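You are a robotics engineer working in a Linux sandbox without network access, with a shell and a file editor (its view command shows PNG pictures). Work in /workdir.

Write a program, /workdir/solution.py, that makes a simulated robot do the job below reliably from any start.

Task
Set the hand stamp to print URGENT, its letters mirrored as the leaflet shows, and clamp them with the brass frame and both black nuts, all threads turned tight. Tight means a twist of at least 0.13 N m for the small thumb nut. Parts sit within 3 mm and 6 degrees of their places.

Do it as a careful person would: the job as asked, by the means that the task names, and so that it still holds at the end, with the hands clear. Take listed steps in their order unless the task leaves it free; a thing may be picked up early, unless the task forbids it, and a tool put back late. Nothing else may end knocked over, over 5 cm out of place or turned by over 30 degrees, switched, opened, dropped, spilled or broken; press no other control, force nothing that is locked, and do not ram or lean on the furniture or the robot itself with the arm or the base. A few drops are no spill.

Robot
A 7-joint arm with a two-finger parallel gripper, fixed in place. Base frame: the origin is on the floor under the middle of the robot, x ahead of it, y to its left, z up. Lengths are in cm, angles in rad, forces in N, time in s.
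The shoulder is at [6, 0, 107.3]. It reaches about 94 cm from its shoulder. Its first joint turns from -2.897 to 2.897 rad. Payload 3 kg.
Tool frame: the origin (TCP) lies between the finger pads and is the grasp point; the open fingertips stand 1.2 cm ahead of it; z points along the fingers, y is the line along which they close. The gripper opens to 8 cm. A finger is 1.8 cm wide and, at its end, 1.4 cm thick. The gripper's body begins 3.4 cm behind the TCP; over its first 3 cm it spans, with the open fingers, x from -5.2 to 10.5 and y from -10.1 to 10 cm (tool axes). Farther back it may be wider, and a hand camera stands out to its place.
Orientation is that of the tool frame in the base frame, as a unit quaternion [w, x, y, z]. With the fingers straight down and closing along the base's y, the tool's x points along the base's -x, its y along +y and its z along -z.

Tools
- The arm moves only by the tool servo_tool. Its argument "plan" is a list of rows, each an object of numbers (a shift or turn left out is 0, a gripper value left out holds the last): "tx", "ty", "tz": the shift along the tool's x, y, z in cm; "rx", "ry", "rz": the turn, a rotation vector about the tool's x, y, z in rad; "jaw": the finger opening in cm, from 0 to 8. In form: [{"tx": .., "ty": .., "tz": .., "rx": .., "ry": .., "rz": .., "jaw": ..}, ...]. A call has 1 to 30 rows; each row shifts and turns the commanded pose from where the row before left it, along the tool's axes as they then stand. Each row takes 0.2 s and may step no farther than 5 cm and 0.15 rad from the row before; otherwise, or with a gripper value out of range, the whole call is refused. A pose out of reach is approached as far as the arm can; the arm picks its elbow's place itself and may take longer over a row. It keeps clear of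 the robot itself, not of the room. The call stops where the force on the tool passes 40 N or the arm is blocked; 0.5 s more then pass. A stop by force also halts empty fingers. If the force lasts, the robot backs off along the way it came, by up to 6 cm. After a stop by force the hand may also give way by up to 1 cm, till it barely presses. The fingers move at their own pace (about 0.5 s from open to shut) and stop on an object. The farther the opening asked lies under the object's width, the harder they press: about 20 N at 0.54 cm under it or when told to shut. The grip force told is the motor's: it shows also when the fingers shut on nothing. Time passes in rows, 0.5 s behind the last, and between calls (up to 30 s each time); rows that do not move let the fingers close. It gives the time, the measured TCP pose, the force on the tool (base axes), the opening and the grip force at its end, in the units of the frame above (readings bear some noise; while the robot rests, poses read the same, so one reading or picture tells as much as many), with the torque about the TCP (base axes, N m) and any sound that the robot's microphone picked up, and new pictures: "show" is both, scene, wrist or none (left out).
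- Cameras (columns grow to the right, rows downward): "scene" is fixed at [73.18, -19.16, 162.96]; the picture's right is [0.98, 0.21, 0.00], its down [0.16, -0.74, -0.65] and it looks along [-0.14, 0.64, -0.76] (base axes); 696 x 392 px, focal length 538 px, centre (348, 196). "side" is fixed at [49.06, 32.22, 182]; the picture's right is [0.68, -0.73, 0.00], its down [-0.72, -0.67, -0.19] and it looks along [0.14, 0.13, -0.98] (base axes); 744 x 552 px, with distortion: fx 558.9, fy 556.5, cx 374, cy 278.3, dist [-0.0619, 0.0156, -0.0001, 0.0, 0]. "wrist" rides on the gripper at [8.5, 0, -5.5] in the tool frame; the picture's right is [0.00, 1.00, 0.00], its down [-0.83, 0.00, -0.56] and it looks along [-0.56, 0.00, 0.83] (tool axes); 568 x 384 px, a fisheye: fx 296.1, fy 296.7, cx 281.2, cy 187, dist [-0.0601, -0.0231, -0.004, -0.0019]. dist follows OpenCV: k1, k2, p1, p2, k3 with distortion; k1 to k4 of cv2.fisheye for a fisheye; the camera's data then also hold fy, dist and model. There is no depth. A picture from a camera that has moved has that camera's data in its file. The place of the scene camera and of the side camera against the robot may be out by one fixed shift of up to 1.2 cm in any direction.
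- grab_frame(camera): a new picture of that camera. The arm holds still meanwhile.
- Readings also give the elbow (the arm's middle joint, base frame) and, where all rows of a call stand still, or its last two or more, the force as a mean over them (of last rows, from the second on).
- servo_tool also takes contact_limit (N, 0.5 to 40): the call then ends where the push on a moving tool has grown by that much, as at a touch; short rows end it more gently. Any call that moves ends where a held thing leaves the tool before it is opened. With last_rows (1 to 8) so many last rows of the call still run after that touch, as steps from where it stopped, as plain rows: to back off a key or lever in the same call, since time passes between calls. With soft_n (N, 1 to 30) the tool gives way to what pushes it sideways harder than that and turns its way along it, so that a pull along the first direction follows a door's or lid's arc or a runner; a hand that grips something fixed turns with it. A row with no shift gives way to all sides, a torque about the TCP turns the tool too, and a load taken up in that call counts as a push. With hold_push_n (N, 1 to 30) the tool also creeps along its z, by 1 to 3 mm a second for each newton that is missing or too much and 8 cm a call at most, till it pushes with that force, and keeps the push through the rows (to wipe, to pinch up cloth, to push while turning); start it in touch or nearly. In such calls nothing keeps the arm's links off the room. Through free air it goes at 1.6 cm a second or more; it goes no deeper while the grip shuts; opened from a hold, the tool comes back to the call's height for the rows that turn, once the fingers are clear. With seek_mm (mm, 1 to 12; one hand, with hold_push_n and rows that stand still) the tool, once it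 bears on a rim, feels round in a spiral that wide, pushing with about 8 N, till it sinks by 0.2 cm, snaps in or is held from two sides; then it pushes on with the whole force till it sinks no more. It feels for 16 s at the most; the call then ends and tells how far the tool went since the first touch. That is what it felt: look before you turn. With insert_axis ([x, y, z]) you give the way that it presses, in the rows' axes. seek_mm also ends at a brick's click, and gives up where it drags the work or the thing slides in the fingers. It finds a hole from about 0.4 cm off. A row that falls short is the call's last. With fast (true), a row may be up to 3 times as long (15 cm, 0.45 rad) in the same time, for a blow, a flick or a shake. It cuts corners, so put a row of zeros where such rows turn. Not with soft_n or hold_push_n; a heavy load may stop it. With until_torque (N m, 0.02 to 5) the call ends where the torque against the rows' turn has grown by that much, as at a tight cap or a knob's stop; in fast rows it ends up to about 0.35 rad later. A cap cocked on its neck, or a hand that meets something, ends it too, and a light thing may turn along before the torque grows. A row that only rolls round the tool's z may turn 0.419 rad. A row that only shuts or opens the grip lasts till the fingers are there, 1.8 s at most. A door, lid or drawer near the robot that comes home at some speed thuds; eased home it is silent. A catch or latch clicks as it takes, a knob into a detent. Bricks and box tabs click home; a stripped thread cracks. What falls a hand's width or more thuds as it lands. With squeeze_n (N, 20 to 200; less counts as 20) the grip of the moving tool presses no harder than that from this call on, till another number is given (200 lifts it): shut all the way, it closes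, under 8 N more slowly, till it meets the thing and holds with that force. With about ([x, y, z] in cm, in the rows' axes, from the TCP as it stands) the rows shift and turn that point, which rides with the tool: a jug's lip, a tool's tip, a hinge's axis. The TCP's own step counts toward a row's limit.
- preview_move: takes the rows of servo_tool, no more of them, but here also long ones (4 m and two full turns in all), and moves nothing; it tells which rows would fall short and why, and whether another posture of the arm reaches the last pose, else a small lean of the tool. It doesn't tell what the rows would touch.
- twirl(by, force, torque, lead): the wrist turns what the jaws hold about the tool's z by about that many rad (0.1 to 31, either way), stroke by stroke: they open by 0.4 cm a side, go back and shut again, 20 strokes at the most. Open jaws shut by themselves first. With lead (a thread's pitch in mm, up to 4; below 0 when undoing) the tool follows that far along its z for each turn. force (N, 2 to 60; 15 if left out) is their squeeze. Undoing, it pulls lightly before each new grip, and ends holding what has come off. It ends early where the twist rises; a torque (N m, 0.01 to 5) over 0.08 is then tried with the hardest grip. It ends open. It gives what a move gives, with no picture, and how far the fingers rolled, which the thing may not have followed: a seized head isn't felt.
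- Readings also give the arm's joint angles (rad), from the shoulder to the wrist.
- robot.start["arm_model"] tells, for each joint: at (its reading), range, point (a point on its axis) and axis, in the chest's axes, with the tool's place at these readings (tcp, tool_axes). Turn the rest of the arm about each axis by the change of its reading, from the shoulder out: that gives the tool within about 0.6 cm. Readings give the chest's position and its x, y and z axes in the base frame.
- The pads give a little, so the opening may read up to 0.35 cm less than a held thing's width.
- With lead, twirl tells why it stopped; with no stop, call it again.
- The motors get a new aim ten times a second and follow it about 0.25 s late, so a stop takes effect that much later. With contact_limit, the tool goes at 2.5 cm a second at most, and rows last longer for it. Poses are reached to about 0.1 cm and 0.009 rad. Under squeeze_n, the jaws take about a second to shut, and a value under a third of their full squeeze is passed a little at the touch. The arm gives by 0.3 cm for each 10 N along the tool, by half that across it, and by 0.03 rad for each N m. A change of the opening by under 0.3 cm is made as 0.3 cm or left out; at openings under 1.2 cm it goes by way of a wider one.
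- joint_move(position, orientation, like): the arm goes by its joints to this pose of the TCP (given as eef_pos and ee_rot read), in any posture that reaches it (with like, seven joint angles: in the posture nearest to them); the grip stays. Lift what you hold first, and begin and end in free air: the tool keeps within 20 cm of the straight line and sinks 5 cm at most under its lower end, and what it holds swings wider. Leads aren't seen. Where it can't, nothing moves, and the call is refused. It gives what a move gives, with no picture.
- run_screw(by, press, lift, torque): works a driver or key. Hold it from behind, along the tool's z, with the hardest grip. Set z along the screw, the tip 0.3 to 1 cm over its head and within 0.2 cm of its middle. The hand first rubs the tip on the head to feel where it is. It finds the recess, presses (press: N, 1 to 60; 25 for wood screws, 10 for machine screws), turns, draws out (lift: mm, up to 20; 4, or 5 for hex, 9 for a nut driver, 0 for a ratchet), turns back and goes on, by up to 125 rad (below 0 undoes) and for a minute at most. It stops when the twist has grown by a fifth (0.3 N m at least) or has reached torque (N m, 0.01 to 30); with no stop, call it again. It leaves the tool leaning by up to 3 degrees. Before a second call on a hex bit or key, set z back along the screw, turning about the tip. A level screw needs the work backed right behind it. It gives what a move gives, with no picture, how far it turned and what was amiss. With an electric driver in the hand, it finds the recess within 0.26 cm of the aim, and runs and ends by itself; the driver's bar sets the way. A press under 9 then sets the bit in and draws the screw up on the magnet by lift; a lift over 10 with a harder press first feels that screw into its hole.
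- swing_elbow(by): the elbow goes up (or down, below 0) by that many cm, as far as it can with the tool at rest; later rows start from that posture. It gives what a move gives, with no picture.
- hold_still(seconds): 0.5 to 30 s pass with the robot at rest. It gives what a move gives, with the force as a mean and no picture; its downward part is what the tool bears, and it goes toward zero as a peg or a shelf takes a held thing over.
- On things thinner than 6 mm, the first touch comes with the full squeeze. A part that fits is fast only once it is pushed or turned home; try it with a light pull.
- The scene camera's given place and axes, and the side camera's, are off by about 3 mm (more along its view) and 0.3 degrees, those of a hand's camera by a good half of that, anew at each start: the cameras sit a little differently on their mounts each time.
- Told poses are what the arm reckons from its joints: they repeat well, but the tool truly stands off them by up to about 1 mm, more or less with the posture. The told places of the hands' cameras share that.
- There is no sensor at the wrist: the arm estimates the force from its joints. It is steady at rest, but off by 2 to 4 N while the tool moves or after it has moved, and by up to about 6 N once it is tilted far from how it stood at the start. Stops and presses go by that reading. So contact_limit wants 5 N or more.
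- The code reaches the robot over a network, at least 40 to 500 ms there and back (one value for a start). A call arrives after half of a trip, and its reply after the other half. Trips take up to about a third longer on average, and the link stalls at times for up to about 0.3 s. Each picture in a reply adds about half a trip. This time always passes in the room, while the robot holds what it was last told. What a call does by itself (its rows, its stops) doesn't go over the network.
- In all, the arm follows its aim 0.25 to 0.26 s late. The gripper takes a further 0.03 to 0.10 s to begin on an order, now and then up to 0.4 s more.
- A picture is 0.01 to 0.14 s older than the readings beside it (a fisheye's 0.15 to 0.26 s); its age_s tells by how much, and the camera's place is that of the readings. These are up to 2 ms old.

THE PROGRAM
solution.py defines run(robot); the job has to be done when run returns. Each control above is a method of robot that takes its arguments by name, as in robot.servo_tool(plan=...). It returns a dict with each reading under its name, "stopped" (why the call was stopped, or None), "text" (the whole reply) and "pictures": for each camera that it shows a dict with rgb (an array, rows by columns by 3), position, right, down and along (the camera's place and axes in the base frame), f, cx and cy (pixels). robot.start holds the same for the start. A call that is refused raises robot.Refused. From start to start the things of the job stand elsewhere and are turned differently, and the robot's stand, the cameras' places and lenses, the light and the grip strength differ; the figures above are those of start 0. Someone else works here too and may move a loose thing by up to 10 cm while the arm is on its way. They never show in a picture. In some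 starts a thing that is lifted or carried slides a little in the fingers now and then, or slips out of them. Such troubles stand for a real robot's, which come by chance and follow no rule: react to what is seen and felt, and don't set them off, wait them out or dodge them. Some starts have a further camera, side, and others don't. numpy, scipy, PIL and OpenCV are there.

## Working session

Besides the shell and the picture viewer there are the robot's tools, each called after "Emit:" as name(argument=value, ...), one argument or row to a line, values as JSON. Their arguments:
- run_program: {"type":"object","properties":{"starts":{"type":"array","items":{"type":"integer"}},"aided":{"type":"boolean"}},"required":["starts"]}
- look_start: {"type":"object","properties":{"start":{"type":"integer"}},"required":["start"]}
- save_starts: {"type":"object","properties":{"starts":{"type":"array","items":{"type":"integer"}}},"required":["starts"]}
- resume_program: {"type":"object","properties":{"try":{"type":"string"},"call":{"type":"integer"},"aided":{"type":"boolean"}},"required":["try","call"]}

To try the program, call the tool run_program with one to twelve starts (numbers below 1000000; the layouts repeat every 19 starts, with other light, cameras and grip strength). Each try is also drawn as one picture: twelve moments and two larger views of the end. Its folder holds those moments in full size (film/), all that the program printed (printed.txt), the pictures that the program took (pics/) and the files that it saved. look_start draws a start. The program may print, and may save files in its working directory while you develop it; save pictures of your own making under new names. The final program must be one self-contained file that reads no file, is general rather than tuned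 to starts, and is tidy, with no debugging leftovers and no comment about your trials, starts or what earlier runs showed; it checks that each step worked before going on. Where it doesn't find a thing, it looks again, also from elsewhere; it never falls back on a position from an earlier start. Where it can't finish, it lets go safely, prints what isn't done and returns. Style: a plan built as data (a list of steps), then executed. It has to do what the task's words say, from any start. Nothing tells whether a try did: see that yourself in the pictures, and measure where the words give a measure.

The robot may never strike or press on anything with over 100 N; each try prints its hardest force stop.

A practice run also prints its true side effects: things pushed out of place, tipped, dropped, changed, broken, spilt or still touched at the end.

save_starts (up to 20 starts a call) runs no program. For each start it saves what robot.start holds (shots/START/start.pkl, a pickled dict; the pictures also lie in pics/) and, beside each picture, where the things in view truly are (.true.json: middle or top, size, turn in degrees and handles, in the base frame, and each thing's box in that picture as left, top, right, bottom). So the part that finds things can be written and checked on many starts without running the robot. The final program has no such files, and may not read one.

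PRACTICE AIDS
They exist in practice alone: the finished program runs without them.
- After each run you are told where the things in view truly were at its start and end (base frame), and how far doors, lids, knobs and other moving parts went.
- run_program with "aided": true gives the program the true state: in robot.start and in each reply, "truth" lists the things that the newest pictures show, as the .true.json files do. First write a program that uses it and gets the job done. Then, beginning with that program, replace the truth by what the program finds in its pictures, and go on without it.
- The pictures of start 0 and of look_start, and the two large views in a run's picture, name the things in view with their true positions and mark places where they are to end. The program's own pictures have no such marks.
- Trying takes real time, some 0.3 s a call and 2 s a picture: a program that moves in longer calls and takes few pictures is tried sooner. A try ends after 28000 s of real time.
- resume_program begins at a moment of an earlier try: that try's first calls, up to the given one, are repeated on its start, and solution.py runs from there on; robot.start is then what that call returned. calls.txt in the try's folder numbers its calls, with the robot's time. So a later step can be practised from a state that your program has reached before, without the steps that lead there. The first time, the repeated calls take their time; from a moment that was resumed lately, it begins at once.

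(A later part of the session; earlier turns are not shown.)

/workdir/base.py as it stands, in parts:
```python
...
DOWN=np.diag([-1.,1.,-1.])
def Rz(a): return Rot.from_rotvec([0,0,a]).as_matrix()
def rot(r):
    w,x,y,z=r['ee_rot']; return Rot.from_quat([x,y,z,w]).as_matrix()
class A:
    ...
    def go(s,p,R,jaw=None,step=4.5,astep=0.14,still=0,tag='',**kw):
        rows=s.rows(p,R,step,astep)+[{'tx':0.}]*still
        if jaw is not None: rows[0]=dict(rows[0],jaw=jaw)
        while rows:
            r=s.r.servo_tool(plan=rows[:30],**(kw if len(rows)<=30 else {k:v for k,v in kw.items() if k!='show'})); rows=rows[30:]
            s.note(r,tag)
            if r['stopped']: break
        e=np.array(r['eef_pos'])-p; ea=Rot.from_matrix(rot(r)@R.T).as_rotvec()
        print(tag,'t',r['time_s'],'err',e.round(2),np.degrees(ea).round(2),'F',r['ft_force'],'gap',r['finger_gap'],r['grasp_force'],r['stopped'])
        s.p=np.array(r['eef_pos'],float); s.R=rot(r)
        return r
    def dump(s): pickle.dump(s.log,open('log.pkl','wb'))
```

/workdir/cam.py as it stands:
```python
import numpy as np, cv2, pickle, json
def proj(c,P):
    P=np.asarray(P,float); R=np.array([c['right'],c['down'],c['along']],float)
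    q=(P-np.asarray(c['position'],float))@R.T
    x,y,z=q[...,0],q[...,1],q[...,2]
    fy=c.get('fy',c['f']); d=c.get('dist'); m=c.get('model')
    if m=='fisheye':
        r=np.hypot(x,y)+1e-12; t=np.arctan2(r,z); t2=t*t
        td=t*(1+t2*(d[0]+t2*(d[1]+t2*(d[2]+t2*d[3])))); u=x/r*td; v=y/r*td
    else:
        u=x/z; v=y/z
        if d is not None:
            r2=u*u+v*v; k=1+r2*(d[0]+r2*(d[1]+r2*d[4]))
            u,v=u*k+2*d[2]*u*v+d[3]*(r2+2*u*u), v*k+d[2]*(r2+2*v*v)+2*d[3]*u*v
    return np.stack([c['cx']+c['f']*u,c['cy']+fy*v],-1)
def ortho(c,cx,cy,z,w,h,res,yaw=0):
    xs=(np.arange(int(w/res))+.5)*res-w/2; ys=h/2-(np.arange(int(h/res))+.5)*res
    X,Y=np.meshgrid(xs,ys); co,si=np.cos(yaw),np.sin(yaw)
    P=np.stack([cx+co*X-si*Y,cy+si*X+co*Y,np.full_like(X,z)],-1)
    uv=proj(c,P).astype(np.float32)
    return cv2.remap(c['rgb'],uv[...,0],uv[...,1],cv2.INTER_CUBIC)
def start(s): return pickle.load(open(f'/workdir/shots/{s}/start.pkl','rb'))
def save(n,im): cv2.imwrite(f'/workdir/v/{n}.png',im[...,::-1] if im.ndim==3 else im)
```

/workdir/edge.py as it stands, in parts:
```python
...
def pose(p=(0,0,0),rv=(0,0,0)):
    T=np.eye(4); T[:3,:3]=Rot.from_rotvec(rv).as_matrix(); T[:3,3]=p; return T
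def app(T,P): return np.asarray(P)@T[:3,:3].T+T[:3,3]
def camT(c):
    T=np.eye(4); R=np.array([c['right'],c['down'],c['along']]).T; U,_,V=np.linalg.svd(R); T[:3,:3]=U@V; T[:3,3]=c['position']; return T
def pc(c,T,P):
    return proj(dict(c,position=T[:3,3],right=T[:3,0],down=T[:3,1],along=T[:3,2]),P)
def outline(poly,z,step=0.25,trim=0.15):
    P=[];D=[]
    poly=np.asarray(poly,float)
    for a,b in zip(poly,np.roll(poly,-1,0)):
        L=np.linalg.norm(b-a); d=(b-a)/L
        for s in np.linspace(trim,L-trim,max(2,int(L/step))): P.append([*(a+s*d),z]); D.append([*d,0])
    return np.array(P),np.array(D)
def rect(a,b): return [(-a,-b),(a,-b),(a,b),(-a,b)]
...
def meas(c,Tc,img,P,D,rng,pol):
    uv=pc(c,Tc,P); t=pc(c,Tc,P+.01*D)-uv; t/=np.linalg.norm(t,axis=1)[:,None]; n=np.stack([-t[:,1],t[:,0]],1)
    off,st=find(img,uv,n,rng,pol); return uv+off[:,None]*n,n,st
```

```bash
cd /workdir; cat > m2.py <<'E'
import pickle
from edge import *
from cam import *
from base import rot
np.set_printoptions(precision=3,suppress=True,linewidth=200,sign=' ',floatmode='fixed')
L=pickle.load(open('runs/003_start18/log.pkl','rb'))
for t,r in L[44:]: print(t,r['joint angles'],r['text'].split('\n')[0][:150] if not r['text'].startswith('time') else '', [l for l in r['text'].split('\n') if 'short' in l])
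P,D=outline(rect(9.338,1.817),0)
TH=pose([58.686,39.686,81.918],[0,0,-.784]); X=pose([.217,-.066,-.017],[-.001,-.001,0]); Pw=app(TH,P); Dw=D@TH[:3,:3].T
r0=L[1][1]; R0=rot(r0); p0=np.array(r0['eef_pos'])
c0=camT(r0['pictures']['wrist']); Ttc=pose([8.5,0,-5.5]); Ttc[:3,:3]=np.array([[0,1,0],[-np.cos(.5972),0,-np.sin(.5972)],[-np.sin(.5972),0,np.cos(.5972)]]).T
T0=np.eye(4);T0[:3,:3]=R0;T0[:3,3]=p0
def f(T): d=np.linalg.inv(T0)@T; return np.r_[d[:3,3],Rot.from_matrix(d[:3,:3]).as_rotvec()*57.3]
for t,r in L[1:44]:
    c=r['pictures']['wrist']; Tc=camT(c)@X
    q,n,st=meas(c,Tc,c['rgb'][...,2].astype(float),Pw,Dw,3,-1); ok=st>8
    def res(d): return (((pc(c,pose(d[:3])@pose(p0)@pose([0,0,0],[0,0,d[3]])@pose(-p0)@Tc,Pw)-q)*n).sum(1))[ok]
    d=least_squares(res,np.zeros(4),loss='cauchy',f_scale=.3).x
    Tv=pose(d[:3])@pose(p0)@pose([0,0,0],[0,0,d[3]])@pose(-p0)@camT(c)@np.linalg.inv(Ttc)
    Te=np.eye(4);Te[:3,:3]=rot(r);Te[:3,3]=r['eef_pos']
    print(f'{t[5:]:15}',f(Te),f(camT(c)@np.linalg.inv(Ttc)),f(Tv)[[0,1,2,5]],r['joint angles'])
E
python3 m2.py
```

```text
lean 17 [0.429, 0.501, 0.208, 2.016, -0.127, 0.344, -3.21]  []
lean 34 [0.396, 0.518, 0.218, 2.169, -0.152, -0.119, -3.218]  []
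lean 34 [0.417, 0.583, 0.192, 2.15, -0.166, -0.169, -3.21]  []
 [0.309, 0.387, 0.323, 2.189, -0.084, 0.003, -3.269]  []
 [0.36, 0.417, 0.269, 2.159, -0.112, 0.058, -3.241]  []
 [1.094, 0.136, -0.288, 2.581, -0.295, -0.093, -2.806]  []
letter u block [1.152, 0.276, -0.349, 2.566, -0.302, -0.215, -2.773]  []
 [1.136, 0.408, -0.337, 2.539, -0.307, -0.332, -2.754]  []
 [1.107, 0.33, -0.421, 2.73, -0.361, -0.445, -2.813]  []
letter c block [1.059, 0.464, -0.358, 2.688, -0.312, -0.536, -2.831]  []
 [1.072, 0.326, -0.382, 2.728, -0.333, -0.438, -2.843]  []
 [1.389, 0.25, -0.433, 2.951, -0.002, -0.552, -2.936]  []
letter f block [1.379, 0.297, -0.417, 2.932, -0.009, -0.569, -2.909]  ['out of reach, approached as far as the arm can: row 1 (row 1: joint 6 at its end (1 is at the shoulder); short by 2.4 cm and 0.0 rad)']
 [1.375, 0.248, -0.428, 2.948, -0.023, -0.546, -2.923]  []
 [1.602, 0.316, -0.408, 2.779, 0.251, -0.414, -2.939]  []
letter n block [1.511, 0.445, -0.337, 2.742, 0.166, -0.506, -2.85]  []
 [1.604, 0.316, -0.415, 2.779, 0.239, -0.415, -2.932]  []
 [1.58, 0.23, -0.581, 3.021, 0.01, -0.578, -2.894]  ['out of reach, approached as far as the arm can: row 3 (row 3: joint 4, 6 at its end (1 is at the shoulder); short by 1.3 cm and 0.017 rad)']
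letter g block [1.58, 0.227, -0.585, 3.025, 0.012, -0.569, -2.902]  ['out of reach, approached as far as the arm can: row 1 (row 1: joint 4, 6 at its end (1 is at the shoulder); short by 2.8 cm and 0.0 rad)']
 [1.56, 0.225, -0.581, 3.025, -0.014, -0.576, -2.889]  []
 [1.56, 0.225, -0.581, 3.025, -0.014, -0.576, -2.889]  ['out of reach, approached as far as the arm can: row 1 (row 1: joint 4, 6 at its end (1 is at the shoulder); short by 4.2 cm and 0.017 rad)']
letter e block [1.288, 0.197, -0.382, 3.03, -0.002, -0.574, -2.993]  ['out of reach, approached as far as the arm can: row 1 (row 1: joint 4, 6 at its end (1 is at the shoulder); short by 2.2 cm and 0.017 rad)']
 [1.292, 0.192, -0.384, 3.032, 0.002, -0.571, -2.997]  []
 [0.29, 0.449, -0.063, 2.363, -1.168, -0.319, -2.473]  []
letter r block [-0.312, 0.393, 0.553, 2.403, -1.218, -0.101, -2.522]  []
 [-0.742, 0.386, 1.028, 2.468, -0.986, 0.052, -2.777]  []
 [-0.808, 0.55, 1.031, 2.334, -0.977, 0.141, -2.932]  []
letter t block [-0.599, 0.564, 0.792, 2.302, -1.054, 0.045, -2.848]  []
 [-0.796, 0.532, 1.023, 2.339, -0.935, 0.141, -2.953]  []
 [-1.637, 0.377, 1.958, 2.841, -1.826, 0.101, -1.859]  []
small thumb nut [-0.881, 0.71, 1.147, 2.719, -2.443, 0.447, -1.484]  []
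 [-0.998, 0.581, 1.304, 2.749, -2.321, 0.342, -1.51]  []
 [-0.574, 0.55, 0.618, 2.302, -1.871, -0.086, -2.117]  []
brass frame [-0.052, 0.363, 0.094, 2.271, -1.899, -0.34, -1.916]  []
                [-0.000  0.000 -0.000  0.000  0.000  0.000] [-0.020 -0.063  0.029  0.070  0.004  0.119] [-0.031 -0.064 -0.003  0.096] [0.705, 0.55, -0.068, 1.775, 0.054, 0.82, -1.747]
{}              [-0.000  0.000 -0.020  0.000  0.000  0.000] [-0.020 -0.063  0.009  0.075  0.004  0.116] [-0.025 -0.069 -0.018  0.087] [0.705, 0.55, -0.07, 1.775, 0.054, 0.82, -1.747]
{}              [-0.000  0.000 -0.010  0.000  0.000  0.000] [-0.020 -0.062  0.009  0.070  0.004  0.116] [-0.017 -0.068 -0.019  0.092] [0.705, 0.55, -0.07, 1.775, 0.054, 0.82, -1.747]
{'tx': 0.02}    [-0.000  0.000 -0.010  0.000  0.000  0.000] [-0.021 -0.062  0.009  0.071  0.003  0.115] [-0.022 -0.067 -0.017  0.088] [0.705, 0.55, -0.07, 1.775, 0.054, 0.82, -1.747]
{'tx': 0.02}    [-0.000  0.000 -0.010  0.000  0.000  0.000] [-0.020 -0.063  0.009  0.071  0.005  0.118] [-0.026 -0.068 -0.014  0.091] [0.705, 0.55, -0.07, 1.775, 0.054, 0.82, -1.747]
{'tx': 0.02}    [-0.000  0.000 -0.010  0.000  0.000  0.000] [-0.020 -0.063  0.010  0.071  0.008  0.118] [-0.025 -0.068 -0.017  0.087] [0.705, 0.55, -0.07, 1.775, 0.054, 0.82, -1.747]
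{'tx': 0.02}    [ 0.085 -0.043  0.030  0.000  0.000  0.000] [ 0.068 -0.126  0.024  0.071 -0.030  0.118] [ 0.067 -0.113 -0.013  0.090] [0.705, 0.552, -0.07, 1.773, 0.054, 0.82, -1.747]
{'tx': 0.02}    [ 0.085 -0.043  0.030  0.000  0.000  0.000] [ 0.068 -0.127  0.013  0.078 -0.031  0.115] [ 0.049 -0.113 -0.017  0.089] [0.705, 0.552, -0.07, 1.773, 0.054, 0.82, -1.747]
{'tx': -0.02}   [ 0.085 -0.043  0.030  0.000  0.000  0.000] [ 0.068 -0.127  0.014  0.080 -0.030  0.116] [ 0.052 -0.114 -0.017  0.097] [0.705, 0.552, -0.07, 1.773, 0.054, 0.82, -1.747]
{'tx': -0.02}   [ 0.085 -0.043  0.030  0.000  0.000  0.000] [ 0.069 -0.127  0.014  0.079 -0.026  0.118] [ 0.053 -0.113 -0.017  0.094] [0.705, 0.552, -0.07, 1.773, 0.054, 0.82, -1.747]
{'tx': -0.02}   [ 0.050 -0.007  0.040  0.000  0.000  0.000] [ 0.040 -0.085  0.024  0.082 -0.029  0.118] [ 0.032 -0.079 -0.014  0.082] [0.705, 0.552, -0.068, 1.775, 0.054, 0.82, -1.747]
{'tx': -0.02}   [ 0.050 -0.007  0.040  0.000  0.000  0.000] [ 0.033 -0.092  0.034  0.079 -0.029  0.118] [ 0.016 -0.077 -0.003  0.086] [0.705, 0.552, -0.068, 1.775, 0.054, 0.82, -1.747]
{'tx': -0.02}   [ 0.050 -0.007  0.040  0.000  0.000  0.000] [ 0.033 -0.092  0.034  0.079 -0.029  0.118] [ 0.012 -0.075 -0.002  0.090] [0.705, 0.552, -0.068, 1.775, 0.054, 0.82, -1.747]
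{'ty': 0.05}    [-0.042  0.042  0.010  0.000  0.000  0.000] [-0.065 -0.038  0.015  0.099 -0.023  0.128] [-0.029 -0.030 -0.013  0.084] [0.705, 0.55, -0.068, 1.777, 0.054, 0.819, -1.745]
{'ty': 0.05}    [ 0.028  0.113  0.020  0.000  0.000  0.000] [-0.021  0.050  0.029  0.087  0.000  0.111] [-0.015  0.059 -0.014  0.089] [0.705, 0.546, -0.068, 1.782, 0.054, 0.817, -1.747]
{'ty': 0.05}    [ 0.028  0.113  0.030  0.000  0.000  0.000] [-0.020  0.050  0.039  0.084  0.003  0.111] [-0.029  0.060 -0.004  0.087] [0.705, 0.546, -0.068, 1.782, 0.054, 0.817, -1.747]
{'ty': -0.05}   [ 0.021  0.106  0.030  0.000  0.000  0.000] [-0.021  0.050  0.029  0.084  0.000  0.111] [-0.018  0.059 -0.010  0.089] [0.705, 0.546, -0.068, 1.782, 0.054, 0.817, -1.747]
{'ty': -0.05}   [-0.049  0.049  0.020  0.000  0.000  0.000] [-0.064 -0.034  0.027  0.082 -0.011  0.110] [-0.049 -0.029 -0.000  0.088] [0.705, 0.55, -0.068, 1.777, 0.054, 0.819, -1.745]
{'ty': -0.05}   [-0.042  0.042  0.020  0.000  0.000  0.000] [-0.064 -0.035  0.027  0.084 -0.012  0.118] [-0.030 -0.030 -0.012  0.089] [0.705, 0.55, -0.068, 1.777, 0.054, 0.819, -1.745]
{'tz': 0.05}    [-0.042  0.042  0.020  0.000  0.000  0.000] [-0.064 -0.035  0.027  0.086 -0.013  0.116] [-0.035 -0.031 -0.010  0.096] [0.705, 0.55, -0.068, 1.777, 0.054, 0.819, -1.745]
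{'tz': 0.05}    [-0.035  0.049  0.110  0.000  0.000  0.000] [-0.044 -0.057  0.115  0.087 -0.025  0.115] [-0.029 -0.028  0.098  0.088] [0.705, 0.552, -0.068, 1.778, 0.054, 0.817, -1.745]
{'tz': 0.05}    [-0.035  0.049  0.110  0.000  0.000  0.000] [-0.044 -0.057  0.115  0.090 -0.024  0.114] [-0.030 -0.029  0.091  0.088] [0.705, 0.552, -0.068, 1.778, 0.054, 0.817, -1.745]
{'tz': -0.05}   [-0.035  0.049  0.110  0.000  0.000  0.000] [-0.044 -0.057  0.115  0.088 -0.026  0.113] [-0.042 -0.029  0.099  0.091] [0.705, 0.552, -0.068, 1.778, 0.054, 0.817, -1.745]
{'tz': -0.05}   [-0.035  0.049  0.110  0.000  0.000  0.000] [-0.044 -0.057  0.115  0.092 -0.022  0.114] [-0.035 -0.029  0.093  0.090] [0.705, 0.552, -0.068, 1.778, 0.054, 0.817, -1.745]
{'tz': -0.05}   [-0.035  0.035  0.000  0.000  0.000  0.000] [-0.055 -0.032  0.040  0.103  0.009  0.133] [-0.038 -0.027 -0.013  0.090] [0.705, 0.55, -0.068, 1.777, 0.054, 0.819, -1.745]
{'rz': 0.003}   [-0.042  0.042  0.000  0.001 -0.000  0.511] [-0.058 -0.017  0.026  0.083 -0.022  0.613] [-0.040 -0.029 -0.008  0.585] [0.707, 0.55, -0.068, 1.777, 0.054, 0.819, -1.737]
{'rz': 0.003}   [-0.042  0.042  0.000  0.001 -0.000  0.511] [-0.058 -0.017  0.026  0.083 -0.022  0.613] [-0.040 -0.029 -0.007  0.589] [0.707, 0.55, -0.068, 1.777, 0.054, 0.819, -1.737]
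{'rz': 0.003}   [-0.035  0.035  0.000  0.001 -0.000  0.511] [-0.058 -0.018  0.016  0.086 -0.022  0.615] [-0.037 -0.029 -0.010  0.592] [0.707, 0.55, -0.068, 1.777, 0.054, 0.819, -1.737]
{'rz': 0.003}   [-0.042  0.042  0.000  0.002 -0.001  1.023] [-0.064 -0.031  0.016  0.080 -0.023  1.136] [-0.047 -0.031 -0.009  1.091] [0.707, 0.55, -0.07, 1.777, 0.056, 0.819, -1.73]
{'rz': -0.003}  [-0.042  0.042  0.000  0.002 -0.001  1.023] [-0.064 -0.030  0.016  0.077 -0.023  1.136] [-0.042 -0.030 -0.012  1.082] [0.707, 0.55, -0.07, 1.777, 0.056, 0.819, -1.73]
{'rz': -0.003}  [-0.042  0.042 -0.010  0.001 -0.000  0.511] [-0.058 -0.047  0.005  0.095 -0.025  0.617] [-0.033 -0.027 -0.012  0.590] [0.705, 0.55, -0.068, 1.777, 0.054, 0.819, -1.737]
{'rz': -0.003}  [-0.042  0.042  0.000  0.001 -0.000  0.511] [-0.058 -0.047  0.005  0.092 -0.025  0.617] [-0.040 -0.027 -0.009  0.588] [0.705, 0.55, -0.068, 1.777, 0.054, 0.819, -1.737]
{'rz': -0.003}  [-0.042  0.042  0.000  0.001 -0.000  0.511] [-0.051 -0.040  0.005  0.092 -0.025  0.617] [-0.034 -0.027 -0.011  0.591] [0.705, 0.55, -0.068, 1.777, 0.054, 0.819, -1.737]
{'tx': 1}       [ 0.997  0.063  0.006  0.001 -0.000  0.511] [ 0.967 -0.026 -0.008  0.085 -0.023  0.621] [ 0.988 -0.013 -0.021  0.592] [0.691, 0.553, -0.07, 1.772, 0.056, 0.822, -1.754]
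{'tx': -1}      [ 0.007 -0.007 -0.000  0.001 -0.000  0.511] [-0.007 -0.082 -0.003  0.085 -0.013  0.618] [-0.007 -0.092 -0.019  0.587] [0.703, 0.552, -0.066, 1.775, 0.052, 0.82, -1.737]
{'ty': 1}       [-0.042  1.018  0.022  0.001 -0.000  0.511] [-0.084  0.941  0.019  0.127 -0.008  0.608] [-0.068  0.971  0.042  0.629] [0.702, 0.522, -0.065, 1.822, 0.051, 0.799, -1.737]
{'ty': -1}      [-0.042  0.028  0.040  0.001 -0.000  0.511] [-0.101 -0.074  0.054  0.080 -0.032  0.615] [-0.089 -0.049  0.041  0.586] [0.702, 0.55, -0.063, 1.777, 0.049, 0.819, -1.733]
{'tz': 1}       [ 0.004  0.027  1.020  0.001 -0.000  0.511] [-0.025 -0.060  1.026  0.078 -0.019  0.610] [-0.025 -0.064  0.990  0.593] [0.698, 0.565, -0.059, 1.778, 0.051, 0.801, -1.735]
{'tz': -1}      [ 0.014 -0.000  0.020  0.150  0.062 -0.000] [-0.014 -0.096 -0.002  0.320 -0.003  0.135] [-0.007 -0.088 -0.020  0.111] [0.721, 0.55, -0.087, 1.778, 0.068, 0.815, -1.754]
{'tz': -1}      [-0.004  0.030 -0.960  0.150  0.062 -0.000] [-0.009 -0.043 -0.940  0.298  0.008  0.132] [-0.008 -0.032 -0.976  0.116] [0.721, 0.534, -0.086, 1.778, 0.065, 0.833, -1.752]
{'tz': 1}       [ 0.021  0.007 -0.010  0.150  0.062 -0.000] [ 0.000 -0.054 -0.012  0.307  0.000  0.145] [-0.006 -0.059 -0.022  0.112] [0.719, 0.548, -0.084, 1.78, 0.065, 0.813, -1.752]Traceback (most recent call last):
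  File "/workdir/m2.py", line 15, in <module>
    c=r['pictures']['wrist']; Tc=camT(c)@X
      ~~~~~~~~~~~~~^^^^^^^^^
KeyError: 'wrist'
```

```bash
cd /workdir; sed -i "s/^        print(tag,'t'/        if r['stopped'] or tag.startswith('!'): print(tag,'t'/" base.py; cat > ex3.py <<'E'
def run(robot):
    a=A(robot)
    T={t['name']:t for t in robot.start['truth']}
    a.go([45,30,92],Rz(np.radians(45))@DOWN)
    for n in [f'letter {k} block' for k in 'ucfngert']+['small thumb nut']:
        c=np.array(T[n]['centre']); az=np.degrees(np.arctan2(c[1],c[0]-6))
        for k,d in enumerate((-80,0,90,170)):
            if n[7] in 'urt' and d==170: d=-40
            R=Rz(np.radians(az+d))@DOWN
            z=80.5 if n[7] in 'urt' else 79
            p=np.array([c[0],c[1],z])-(R@[4.5 if n[7] not in 'rt' else 3,0,0])
            if k==0: a.go([a.p[0],a.p[1],88],a.R); a.go([p[0],p[1],88],R)
            elif n[7] in 'urt': a.go([a.p[0],a.p[1],85],a.R); a.go([p[0],p[1],85],R)
            a.go(p,R,show='wrist',still=2,tag=n)
    c=np.array(T['brass frame']['centre'])
    for psi,dx in ((-45,0),(-45,5),(0,3),(45,4),(45,0),(90,3),(135,0),(135,5)):
        R=Rz(np.radians(psi))@DOWN
        a.go(np.array([c[0],c[1],81.5])-R@[dx,0,0],R,show='wrist',still=2,tag='frame')
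    a.dump()
E
cat base.py ex3.py > solution.py
```

```text
(no output)
```

Emit:
run_program(
  starts=[18],
  aided=true,
)

```text
start 18: the program ran to its end; ended at 157 s after 81 calls; force stops 4, the hardest at 40 N; side effects: none; picture: runs/004_start18/film.png
truly, at the start (base frame, cm): letter u block middle [44.3, 43.5, 75.2], turned 71.0 degrees; letter r block middle [57.2, 28.0, 75.2], turned 54.0 degrees; letter g block middle [31.7, 28.2, 75.2], turned -161.0 degrees; letter e block middle [51.5, 11.2, 75.2], turned 27.0 degrees; letter n block middle [31.6, 42.8, 75.2], turned -130.0 degrees; letter t block middle [63.1, 24.6, 75.2], turned -31.0 degrees; brass frame middle [57.4, 20.0, 75.6], turned -45.0 degrees; small thumb nut middle [50.7, 17.2, 74.5], turned -165.0 degrees; small thumb nut middle [38.3, 27.0, 74.5], turned 21.0 degrees; letter f block middle [33.8, 34.8, 75.2], turned -39.0 degrees; letter c block middle [43.2, 36.0, 75.2], turned -49.0 degrees; stamp holder middle [58.7, 39.6, 79.5], turned -45.0 degrees; frame rest middle [57.4, 20.0, 74.7], turned -45.0 degrees
truly, at the end (base frame, cm): letter u block middle [44.3, 43.5, 75.2], turned 71.0 degrees; letter r block middle [57.2, 28.0, 75.2], turned 54.0 degrees; letter g block middle [31.7, 28.2, 75.2], turned -161.0 degrees; letter e block middle [51.5, 11.2, 75.2], turned 27.0 degrees; letter n block middle [31.6, 42.8, 75.2], turned -130.0 degrees; letter t block middle [63.1, 24.6, 75.2], turned -31.0 degrees; brass frame middle [57.4, 20.0, 75.6], turned -45.0 degrees; small thumb nut middle [50.7, 17.2, 74.5], turned -165.0 degrees; small thumb nut middle [38.3, 27.0, 74.5], turned 21.0 degrees; frame rest middle [57.4, 20.0, 74.7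], turned -45.0 degrees; stamp holder middle [58.7, 39.6, 79.5], turned -45.0 degrees; letter c block middle [43.2, 36.0, 75.2], turned -49.0 degrees; letter f block middle [33.8, 34.8, 75.2], turned -39.0 degrees; sender label middle [81.7, 16.9, 80.5], turned 45.0 degrees; postcard middle [72.8, 0.7, 75.4], turned -45.0 degrees; green seal middle [85.3, 12.5, 80.6], turned -45.0 degrees
truly, parts that move: white carton right wall turns from 90 (shut) to 0 (open) degrees: 2 at the start, 2 to 2 on the way, 2 at the end; white carton right bottom flap turns from 90 (shut) to 0 (open) degrees: -0 at the start, -0 to -0 on the way, -0 at the end; white carton back bottom flap turns from 90 (shut) to 0 (open) degrees: 0 at the start, 0 to 0 on the way, 0 at the end
letter u block t 6.2 err [-0.01  0.03  2.9 ] [ 0.22 -0.06  0.15] F [-1.8, -1.2, 5.1] gap 7.99 0.0 stopped in row 3: the force on the tool passed its limit at 40 N (the readings are from after the stop); the commanded pose is now the measured one
letter u block t 10.5 err [0.05 0.04 2.95] [-0.16 -0.2   0.03] F [-0.4, -0.6, 0.5] gap 8.0 0.1 stopped in row 3: the force on the tool passed its limit at 40 N (the readings are from after the stop); the commanded pose is now the measured one
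letter r block t 110.3 err [-0.   -0.    1.94] [ 0.11 -0.01  0.19] F [-0.2, 0.0, 1.5] gap 8.0 0.0 stopped in row 2: the force on the tool passed its limit at 40 N (the readings are from after the stop); the commanded pose is now the measured one
letter t block t 119.3 err [-0.04 -0.01  1.95] [-0.11 -0.02 -0.13] F [-0.7, -1.4, 2.5] gap 7.99 0.1 stopped in row 3: the force on the tool passed its limit at 40 N (the readings are from after the stop); the commanded pose is now the measured one
```

```bash
cd /workdir; cat > m3.py <<'E'
import pickle
from edge import *
from cam import *
L=pickle.load(open('runs/004_start18/log.pkl','rb'))
X=pose([.217,-.066,-.017],[-.001,-.001,0])
def fix(c):
    T=camT(c)@X; return dict(c,position=T[:3,3],right=T[:3,0],down=T[:3,1],along=T[:3,2])
TR={'u':(44.3,43.5,71),'r':(57.2,28,54),'g':(31.7,28.2,-161),'e':(51.5,11.2,27),'n':(31.6,42.8,-130),'t':(63.1,24.6,-31),'f':(33.8,34.8,-39),'c':(43.2,36,-49)}
if __name__=='__main__':
    cols=[]
    for k,(x,y,a) in TR.items():
        cols.append(np.vstack([ortho(fix(r['pictures']['wrist']),x,y,76.4,3,3,.0125,np.radians(a)) for t,r in L if t==f'letter {k} block']))
    save('a',np.hstack(cols))
E
python3 m3.py
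```

```text
(no output)
```

View /workdir/v/a.png

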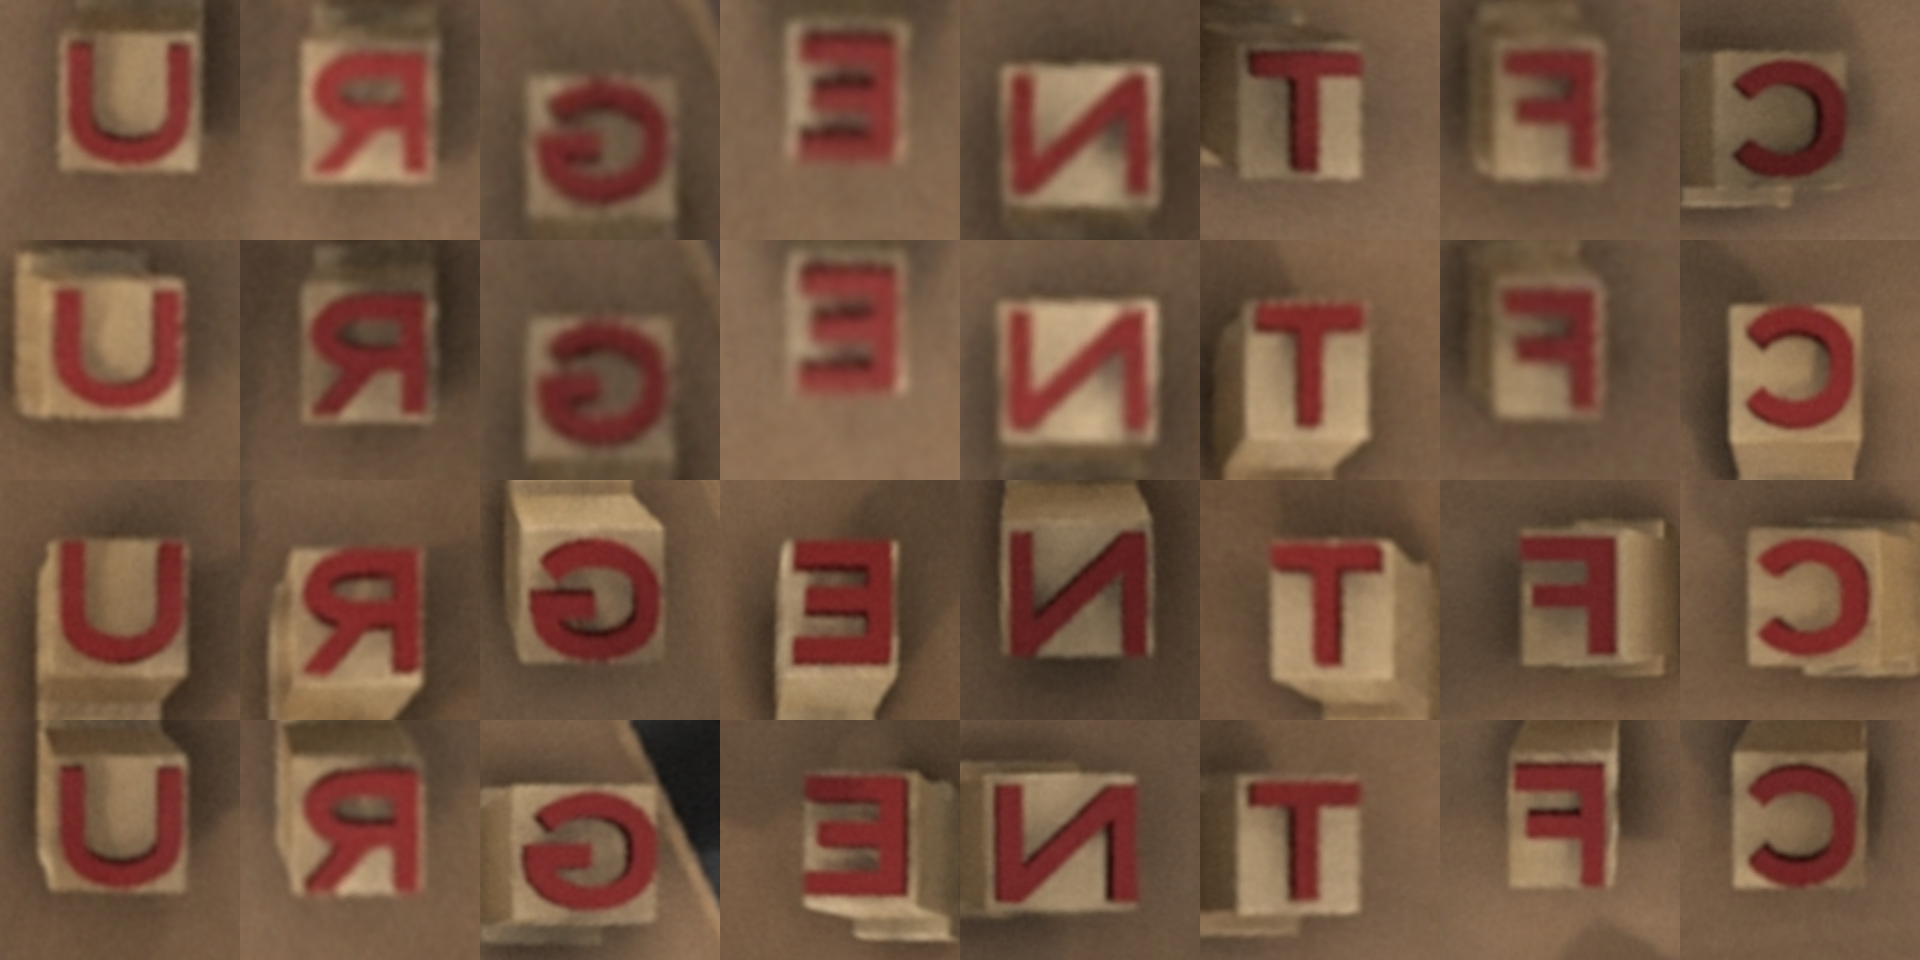

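```bash
cd /workdir; python3 - <<'E'
import cv2,numpy as np
fs=['runs/002_start18/pics/010_wrist.png','runs/002_start18/pics/014_wrist.png','runs/002_start18/pics/011_wrist.png']
a=[cv2.imread(f) for f in fs]
r=lambda i,s=4:cv2.resize(i,None,fx=s,fy=s,interpolation=cv2.INTER_CUBIC)
top=np.hstack([r(a[0][245:365,70:190]),r(a[0][245:365,370:490]),r(a[1][245:365,130:250]),r(a[2][245:365,215:335])])
bot=np.hstack([r(cv2.imread(f'shots/{s}/pics/000_wrist.png')[245:365,70:190]) for s in (2,6,9,13)])
cv2.imwrite('v/a.png',np.vstack([top,bot]))
E
```

```text
(no output)
```

View /workdir/v/a.png

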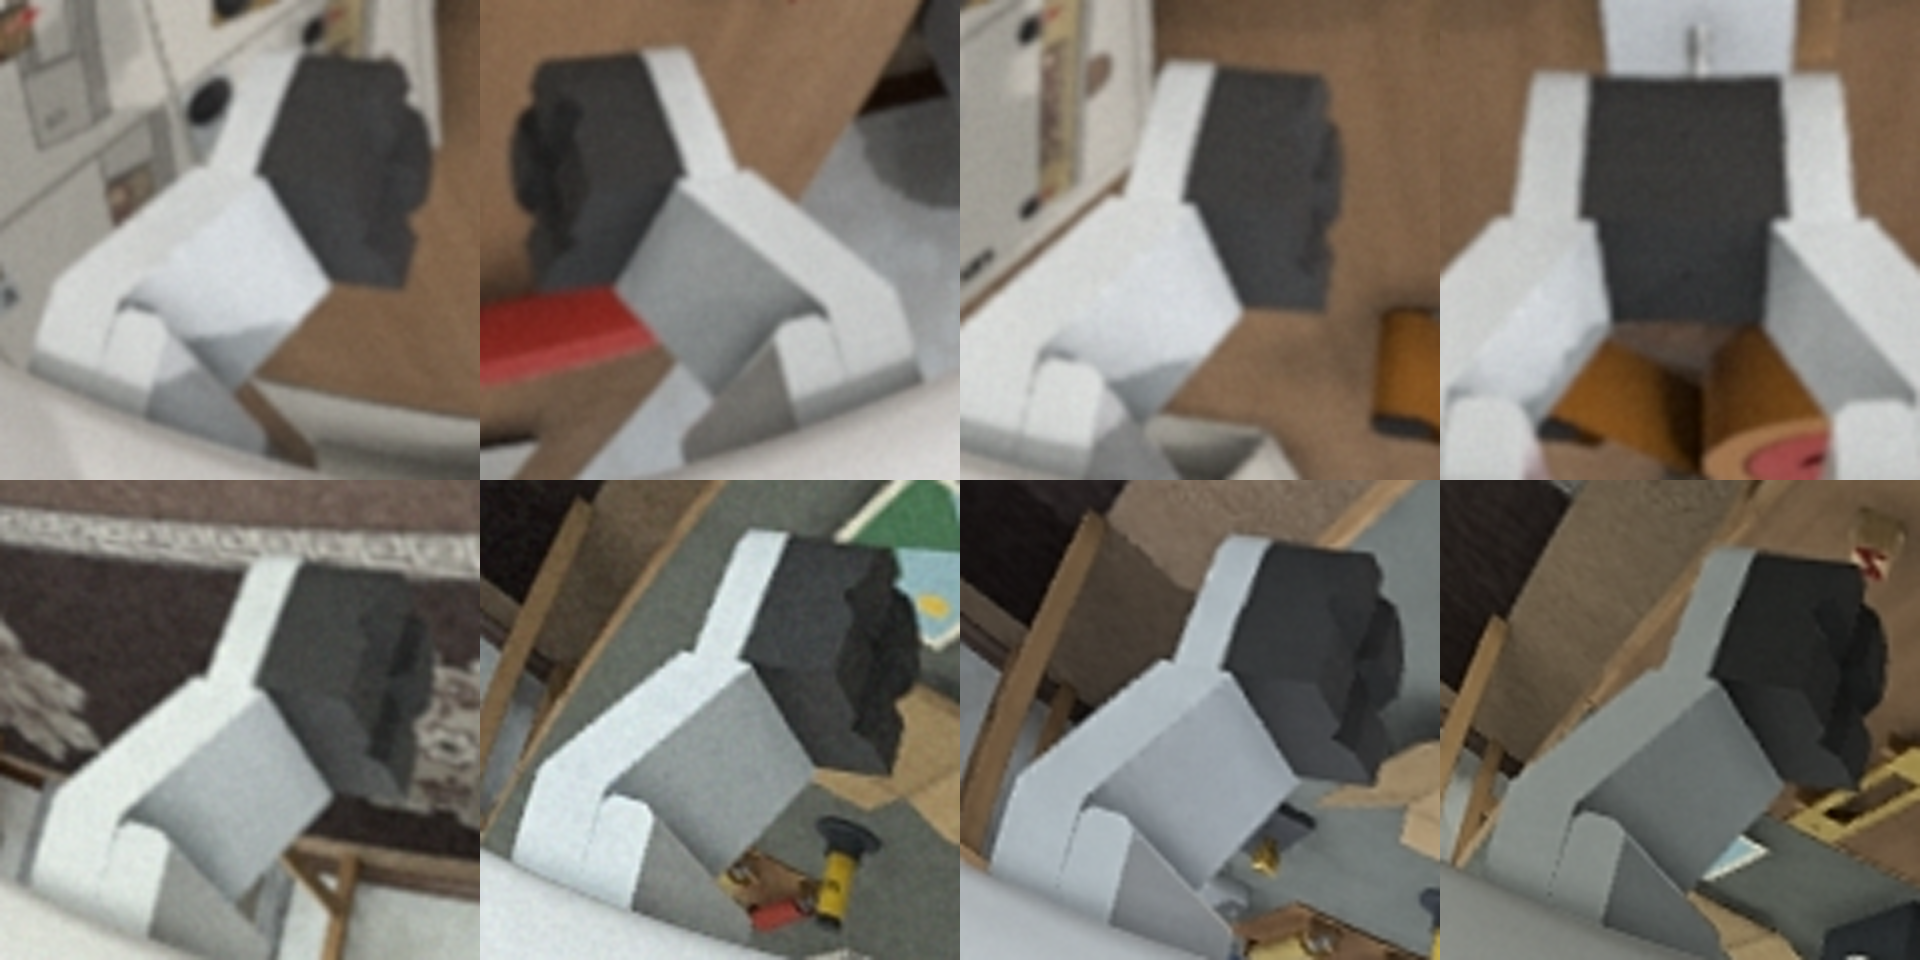

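```bash
cd /workdir; cat > m4.py <<'E'
import pickle
from edge import *
from cam import *
np.set_printoptions(precision=4,suppress=True,linewidth=150)
L=pickle.load(open('runs/002_start18/log.pkl','rb')); L3=pickle.load(open('runs/003_start18/log.pkl','rb'))
V=[r['pictures']['wrist'] for t,r in L[:8]]+[r['pictures']['wrist'] for t,r in L3 if t.startswith('lean') or t=='base']
P,D=outline(rect(9.3,1.8),0)
def Th(x): return pose(x[:3],[0,0,x[3]])
x=np.array([58.7,39.65,82.0,-np.pi/4,0.2,0,0,0,0,0,0,0,0])
def pts(x): return app(Th(x),P*[1+x[10]/9.3,1+x[11]/1.8,1])
for rng in (8,4,2,2):
    M=[]
    for c in V:
        Tc=camT(c)@pose(x[4:7],x[7:10]); q,n,st=meas(c,Tc,c['rgb'][...,2].astype(float),pts(x),D@Th(x)[:3,:3].T,rng,-1); M.append((q,n,st>8))
    def res(x): return np.concatenate([(((pc(c,camT(c)@pose(x[4:7],x[7:10]),pts(x))-q)*n).sum(1)+x[12])[ok] for c,(q,n,ok) in zip(V,M)]+[x[4:7]/.15,x[7:10]/.003,x[10:12]*1000])
    s=least_squares(res,x,loss='soft_l1',f_scale=.3); x=s.x
print(x,np.median(abs(s.fun)))
Ttc=pose([8.5,0,-5.5]); a=.5972; Ttc[:3,:3]=np.array([[0,1,0],[-np.cos(a),0,-np.sin(a)],[-np.sin(a),0,np.cos(a)]]).T
from base import rot
print('nominal',np.mean([ (np.array([c['right'],c['down'],c['along']])@rot(r)).ravel() for t,r in L if 'wrist' in r['pictures'] for c in [r['pictures']['wrist']]],0), np.mean([ rot(r).T@(c['position']-r['eef_pos']) for t,r in L if 'wrist' in r['pictures'] for c in [r['pictures']['wrist']]],0))
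Tc=Ttc@pose(x[4:7],x[7:10]); print(Tc[:3,3])
def fing(f,g):
    P=[];D=[]
    for s in (-1,1):
        for z in np.linspace(-.3,.8,12): P.append([f[0],s*(g/2+f[1]),z]); D.append([0,0,s])
        for xx in np.linspace(-.6,.6,12): P.append([xx,s*(g/2+f[2]),f[3]]); D.append([s,0,0])
    return np.array(P),np.array(D,float)
F=[(r['pictures']['wrist'],r['finger_gap']) for t,r in L[6:11]]
f=np.array([.9,.9,.8,-.6,0])
for rng in (8,4,2,2):
    M=[]
    for c,g in F:
        P,D=fing(f,g); q,n,st=meas(c,Tc,c['rgb'].mean(2),P,D,rng,-1); M.append((q,n,st>8))
    def res(f): return np.concatenate([(((pc(c,Tc,fing(f,g)[0])-q)*n).sum(1)+f[4])[ok] for (c,g),(q,n,ok) in zip(F,M)]+[f[4:]*100])
    s=least_squares(res,f,loss='soft_l1',f_scale=.3); f=s.x; print(f,np.median(abs(s.fun)),[m[2].sum() for m in M])
print(s.fun[:-1].reshape(-1,12).mean(1).reshape(-1,4))
for st in range(19):
    c=start(st)['pictures']['wrist']; d=np.zeros(6); P,D=fing(f,8)
    for rng in (12,6,2,2):
        q,n,w=meas(c,pose(d[:3])@Ttc@pose([0,0,0],d[3:]),c['rgb'].mean(2),P,D,rng,-1)
        s=least_squares(lambda d:np.r_[((pc(c,pose(d[:3])@Ttc@pose([0,0,0],d[3:]),P)-q)*n).sum(1)[w>5],d[3:]/.003*.3],d,loss='soft_l1',f_scale=.3); d=s.x
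    print(st,d[:3],np.degrees(d[3:]),np.median(abs(s.fun)).round(3),(w>5).sum())
E
python3 m4.py
```

```text
[58.6858 39.6842 82.2035 -0.7923  0.2735  0.0903 -0.2386 -0.0012 -0.0045  0.007   0.0001 -0.      0.2293] 0.20241873149128778
nominal [-0.0028  1.     -0.     -0.8267 -0.0024 -0.5627 -0.5627 -0.0015  0.8267] [ 8.4939  0.0107 -5.5035]
[ 8.5595  0.2735 -5.7481]
[ 0.9  0.9  0.8 -0.6  0. ] 0.0 [np.int64(0), np.int64(0), np.int64(0), np.int64(0), np.int64(0)]
[ 0.9  0.9  0.8 -0.6  0. ] 0.0 [np.int64(0), np.int64(0), np.int64(0), np.int64(0), np.int64(0)]
[ 0.9  0.9  0.8 -0.6  0. ] 0.0 [np.int64(0), np.int64(0), np.int64(0), np.int64(0), np.int64(0)]
[ 0.9  0.9  0.8 -0.6  0. ] 0.0 [np.int64(0), np.int64(0), np.int64(0), np.int64(0), np.int64(0)]
[]
0 [-0.9108 -0.1573 -0.394 ] [ 0.1032 -0.1074 -0.0199] 0.621 14
1 [-0.5604 -0.0885 -0.1094] [0.0569 0.0013 0.0009] 0.12 17
2 [-0.5836  0.0979 -0.1231] [0.0534 0.0028 0.0053] 0.282 17
3 [-1.2538  0.0329  5.8681] [0. 0. 0.] 0.0 0
4 [-0.7588 -0.0913 -0.0824] [ 0.0196 -0.0232 -0.0157] 0.04 8
5 [-0.377   0.1251  0.4822] [0.0509 0.0167 0.0113] 0.132 21
6 [-0.644   0.0753 -0.3627] [0.0054 0.0223 0.0802] 0.286 19
7 [-0.872   0.1357  0.1286] [ 0.0319 -0.0153 -0.0104] 0.119 12
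8 [-8.7022  3.9956 -2.2968] [-0. -0. -0.] 0.0 1
9 [-0.7469 -0.0194 -0.0782] [ 0.026  -0.0118 -0.008 ] 0.144 14
10 [-1.2793  0.0566  5.2277] [0. 0. 0.] 0.0 0
11 [0.2878 0.8014 0.8416] [ 0.0515 -0.0148  0.0154] 0.422 16
12 [-0.6202  0.0725 -0.0893] [ 0.0448 -0.005  -0.0034] 0.115 14
13 [-0.5334  0.0224  0.0949] [0.0307 0.0318 0.0214] 0.122 20
14 [-3.9423 -2.1932  3.3382] [ 0.145  -0.057  -0.3039] 0.227 19
15 [-0.9396  0.0524 -0.291 ] [ 0.0657 -0.1041 -0.0601] 0.672 16
16 [37.2927 -0.0063 23.2884] [-0.  0. -0.] 0.0 0
17 [11.476  10.4781  8.6241] [ 0. -0. -0.] 0.0 0
18 [-7.0557  4.4118  4.9434] [ 0.  0. -0.] 0.0 1
```

```bash
cd /workdir; sed -i 's/c\[.rgb.\].mean(2),P,D,rng,-1)/c["rgb"].mean(2),P,D,rng,1)/g; s/x\[7:10\]\/.003,x/x[7:10]\/.0002,x/' m4.py; sed -i "s/loss='soft_l1',f_scale=.3); x=s.x/loss='soft_l1',f_scale=1); x=s.x/" m4.py; python3 m4.py
```

```text
[58.694  39.6761 82.2042 -0.7844  0.2091  0.1074 -0.2313 -0.0001 -0.0003  0.      0.0001  0.0001  0.1973] 0.2113382555044956
nominal [-0.0028  1.     -0.     -0.8267 -0.0024 -0.5627 -0.5627 -0.0015  0.8267] [ 8.4939  0.0107 -5.5035]
[ 8.5412  0.2091 -5.7517]
[ 1.0535  0.8337  0.71   -0.7482 -0.0001] 1.0942388564801977 [np.int64(48), np.int64(48), np.int64(48), np.int64(48), np.int64(48)]
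[ 1.0286  0.8386  0.709  -0.7466 -0.0001] 1.0848018566992539 [np.int64(48), np.int64(48), np.int64(46), np.int64(46), np.int64(46)]
[ 1.0392  0.8347  0.709  -0.7466 -0.0001] 0.9118623511911792 [np.int64(48), np.int64(48), np.int64(48), np.int64(46), np.int64(48)]
[ 1.0348  0.8363  0.709  -0.7466 -0.0001] 0.9137085469085237 [np.int64(48), np.int64(48), np.int64(47), np.int64(46), np.int64(46)]Traceback (most recent call last):
  File "/workdir/m4.py", line 36, in <module>
    print(s.fun[:-1].reshape(-1,12).mean(1).reshape(-1,4))
          ~~~~~~~~~~~~~~~~~~^^^^^^^
ValueError: cannot reshape array of size 235 into shape (12)
```

```bash
cd /workdir; python3 - <<'E'
from cam import *
from base import rot
np.set_printoptions(precision=4,suppress=True,linewidth=170,sign=' ',floatmode='fixed')
for s in range(0,19,2):
    st=start(s); c=st['pictures']['wrist']; m=st['arm_model']; R=np.array(m['tool_axes']).T; Rc=np.array([c['right'],c['down'],c['along']])
    tcp=np.array(m['tcp'])+st['chest position']
    print(s,(Rc@R)[[0,0,2,2],[0,2,0,2]],(Rc@rot(st))[[0,0,2,2],[0,2,0,2]],R.T@(c['position']-tcp),R.T@(c['position']-st['eef_pos']))
E
cat >> m4.py <<'E'
E
python3 - <<'E'
import re
s=open('/workdir/m4.py').read()
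s=s.replace("print(s.fun[:-1].reshape(-1,12).mean(1).reshape(-1,4))","")
s=s.replace("f=np.array([.9,.9,.8,-.6,0])","f=np.array([1.0,.85,.7,-.7,0,0]); Tc0=Tc")
s=s.replace("q,n,st=meas(c,Tc,c[\"rgb\"].mean(2),P,D,rng,1); M","q,n,st=meas(c,pose([0,f[5],0])@Tc,c[\"rgb\"].mean(2),P,D,rng,1); M")
s=s.replace("(((pc(c,Tc,fing(f,g)[0])","(((pc(c,pose([0,f[5],0])@Tc,fing(f,g)[0])").replace("[f[4:]*100]","[f[4:5]*100]")
open('/workdir/m4.py','w').write(s)
E
python3 m4.py
```

```text
0 [ 0.0007  0.0005 -0.5626  0.8268] [ 0.0008  0.0001 -0.5619  0.8272] [ 8.4944  0.0161 -5.4832] [ 8.5345  0.0260 -5.4832]
2 [-0.0013  0.0007 -0.5629  0.8265] [-0.0013  0.0011 -0.5629  0.8265] [ 8.5100  0.0778 -5.5100] [ 8.4800  0.0878 -5.5000]
4 [-0.0013  0.0005 -0.5619  0.8271] [-0.0019  0.0002 -0.5620  0.8270] [ 8.4794 -0.0834 -5.4709] [ 8.4794 -0.0634 -5.4809]
6 [-0.0005  0.0019 -0.5621  0.8272] [-0.0001  0.0019 -0.5623  0.8270] [ 8.4183  0.0334 -5.4925] [ 8.4383  0.0334 -5.5025]
8 [ 0.0031 -0.0001 -0.5633  0.8262] [ 0.0034 -0.0003 -0.5629  0.8265] [ 8.5027 -0.0264 -5.4758] [ 8.5128 -0.0363 -5.4958]
10 [ 0.0002  0.0001 -0.5612  0.8276] [-0.0007  0.0008 -0.5619  0.8272] [ 8.4367 -0.0446 -5.5198] [ 8.4367 -0.0246 -5.5099]
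12 [ 0.0005 -0.0008 -0.5631  0.8263] [ 0.0002 -0.0002 -0.5631  0.8263] [ 8.5100 -0.0759 -5.5100] [ 8.4900 -0.0759 -5.5100]
14 [-0.0003  0.0010 -0.5634  0.8263] [-0.0003  0.0015 -0.5636  0.8261] [ 8.5783  0.0172 -5.5126] [ 8.5784  0.0273 -5.4926]
16 [ 0.0017 -0.0010 -0.5621  0.8270] [ 0.0016 -0.0010 -0.5619  0.8271] [ 8.4902  0.0501 -5.4752] [ 8.4801  0.0401 -5.4952]
18 [-0.0027 -0.0011 -0.5630  0.8264] [-0.0023 -0.0010 -0.5626  0.8267] [ 8.5127  0.0629 -5.4758] [ 8.5027  0.0629 -5.4858]
[58.694  39.6761 82.2042 -0.7844  0.2091  0.1074 -0.2313 -0.0001 -0.0003  0.      0.0001  0.0001  0.1973] 0.2113382555044956
nominal [-0.0028  1.     -0.     -0.8267 -0.0024 -0.5627 -0.5627 -0.0015  0.8267] [ 8.4939  0.0107 -5.5035]
[ 8.5412  0.2091 -5.7517]
[ 0.9399  0.8804  0.7358 -0.7021 -0.0002 -0.0421] 0.48159997563951873 [np.int64(48), np.int64(48), np.int64(48), np.int64(48), np.int64(48)]
[ 0.9386  0.8819  0.7357 -0.7027 -0.0002 -0.0425] 0.45074482104974034 [np.int64(48), np.int64(48), np.int64(48), np.int64(48), np.int64(48)]
[ 0.9376  0.8826  0.7363 -0.7019 -0.0002 -0.0425] 0.4441948154347809 [np.int64(48), np.int64(48), np.int64(48), np.int64(48), np.int64(48)]
[ 0.9376  0.8826  0.7364 -0.7019 -0.0002 -0.0425] 0.44393141526563057 [np.int64(48), np.int64(48), np.int64(48), np.int64(48), np.int64(48)]
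0 [-0.085   0.013   0.0247] [ 0.0376  0.0353 -0.0202] 0.067 48
1 [ 0.1541 -0.12   -0.2975] [0.0834 0.1857 0.1415] 0.074 48
2 [0.1296 0.1029 0.0241] [ 0.0315  0.0094 -0.0116] 0.064 48
3 [ 0.0454  0.1885 -0.1143] [-0.0097  0.015  -0.1039] 0.06 48
4 [-0.077  -0.1141  0.024 ] [ 0.0582  0.0216 -0.0769] 0.048 48
5 [ 0.376   0.1268 -0.5346] [0.0868 0.1281 0.2018] 0.064 48
6 [ 0.0367  0.0679 -0.1895] [ 0.0505 -0.0636 -0.1463] 0.096 48
7 [-0.1946  0.1428  0.2986] [0.0472 0.0266 0.0218] 0.076 48
8 [-0.3518  0.2398  0.1251] [0.0943 0.0776 0.0723] 0.062 48
9 [-0.0666 -0.0427 -0.0197] [ 0.0572 -0.0491 -0.2459] 0.062 48
10 [ 0.2797  0.0413 -0.2638] [0.0204 0.0639 0.0531] 0.077 48
11 [-0.0907 -0.0552 -0.3325] [ 0.019  -0.0236 -0.0212] 0.072 48
12 [ 0.0856  0.069  -0.0649] [0.074 0.059 0.019] 0.105 48
13 [ 0.1764  0.0233 -0.1354] [ 0.084  -0.0122  0.0256] 0.075 48
14 [-0.2824  0.0066  0.1432] [0.0514 0.1034 0.0092] 0.089 48
15 [-0.0673  0.0629 -0.044 ] [ 0.0676  0.018  -0.0547] 0.104 48
16 [ 0.0566 -0.0704 -0.2598] [0.0368 0.0305 0.0284] 0.067 48
17 [ 0.0377 -0.1625 -0.3057] [0.0343 0.1208 0.2047] 0.085 48
18 [ 0.0383  0.1666 -0.2726] [0.0633 0.0602 0.1885] 0.076 48
```

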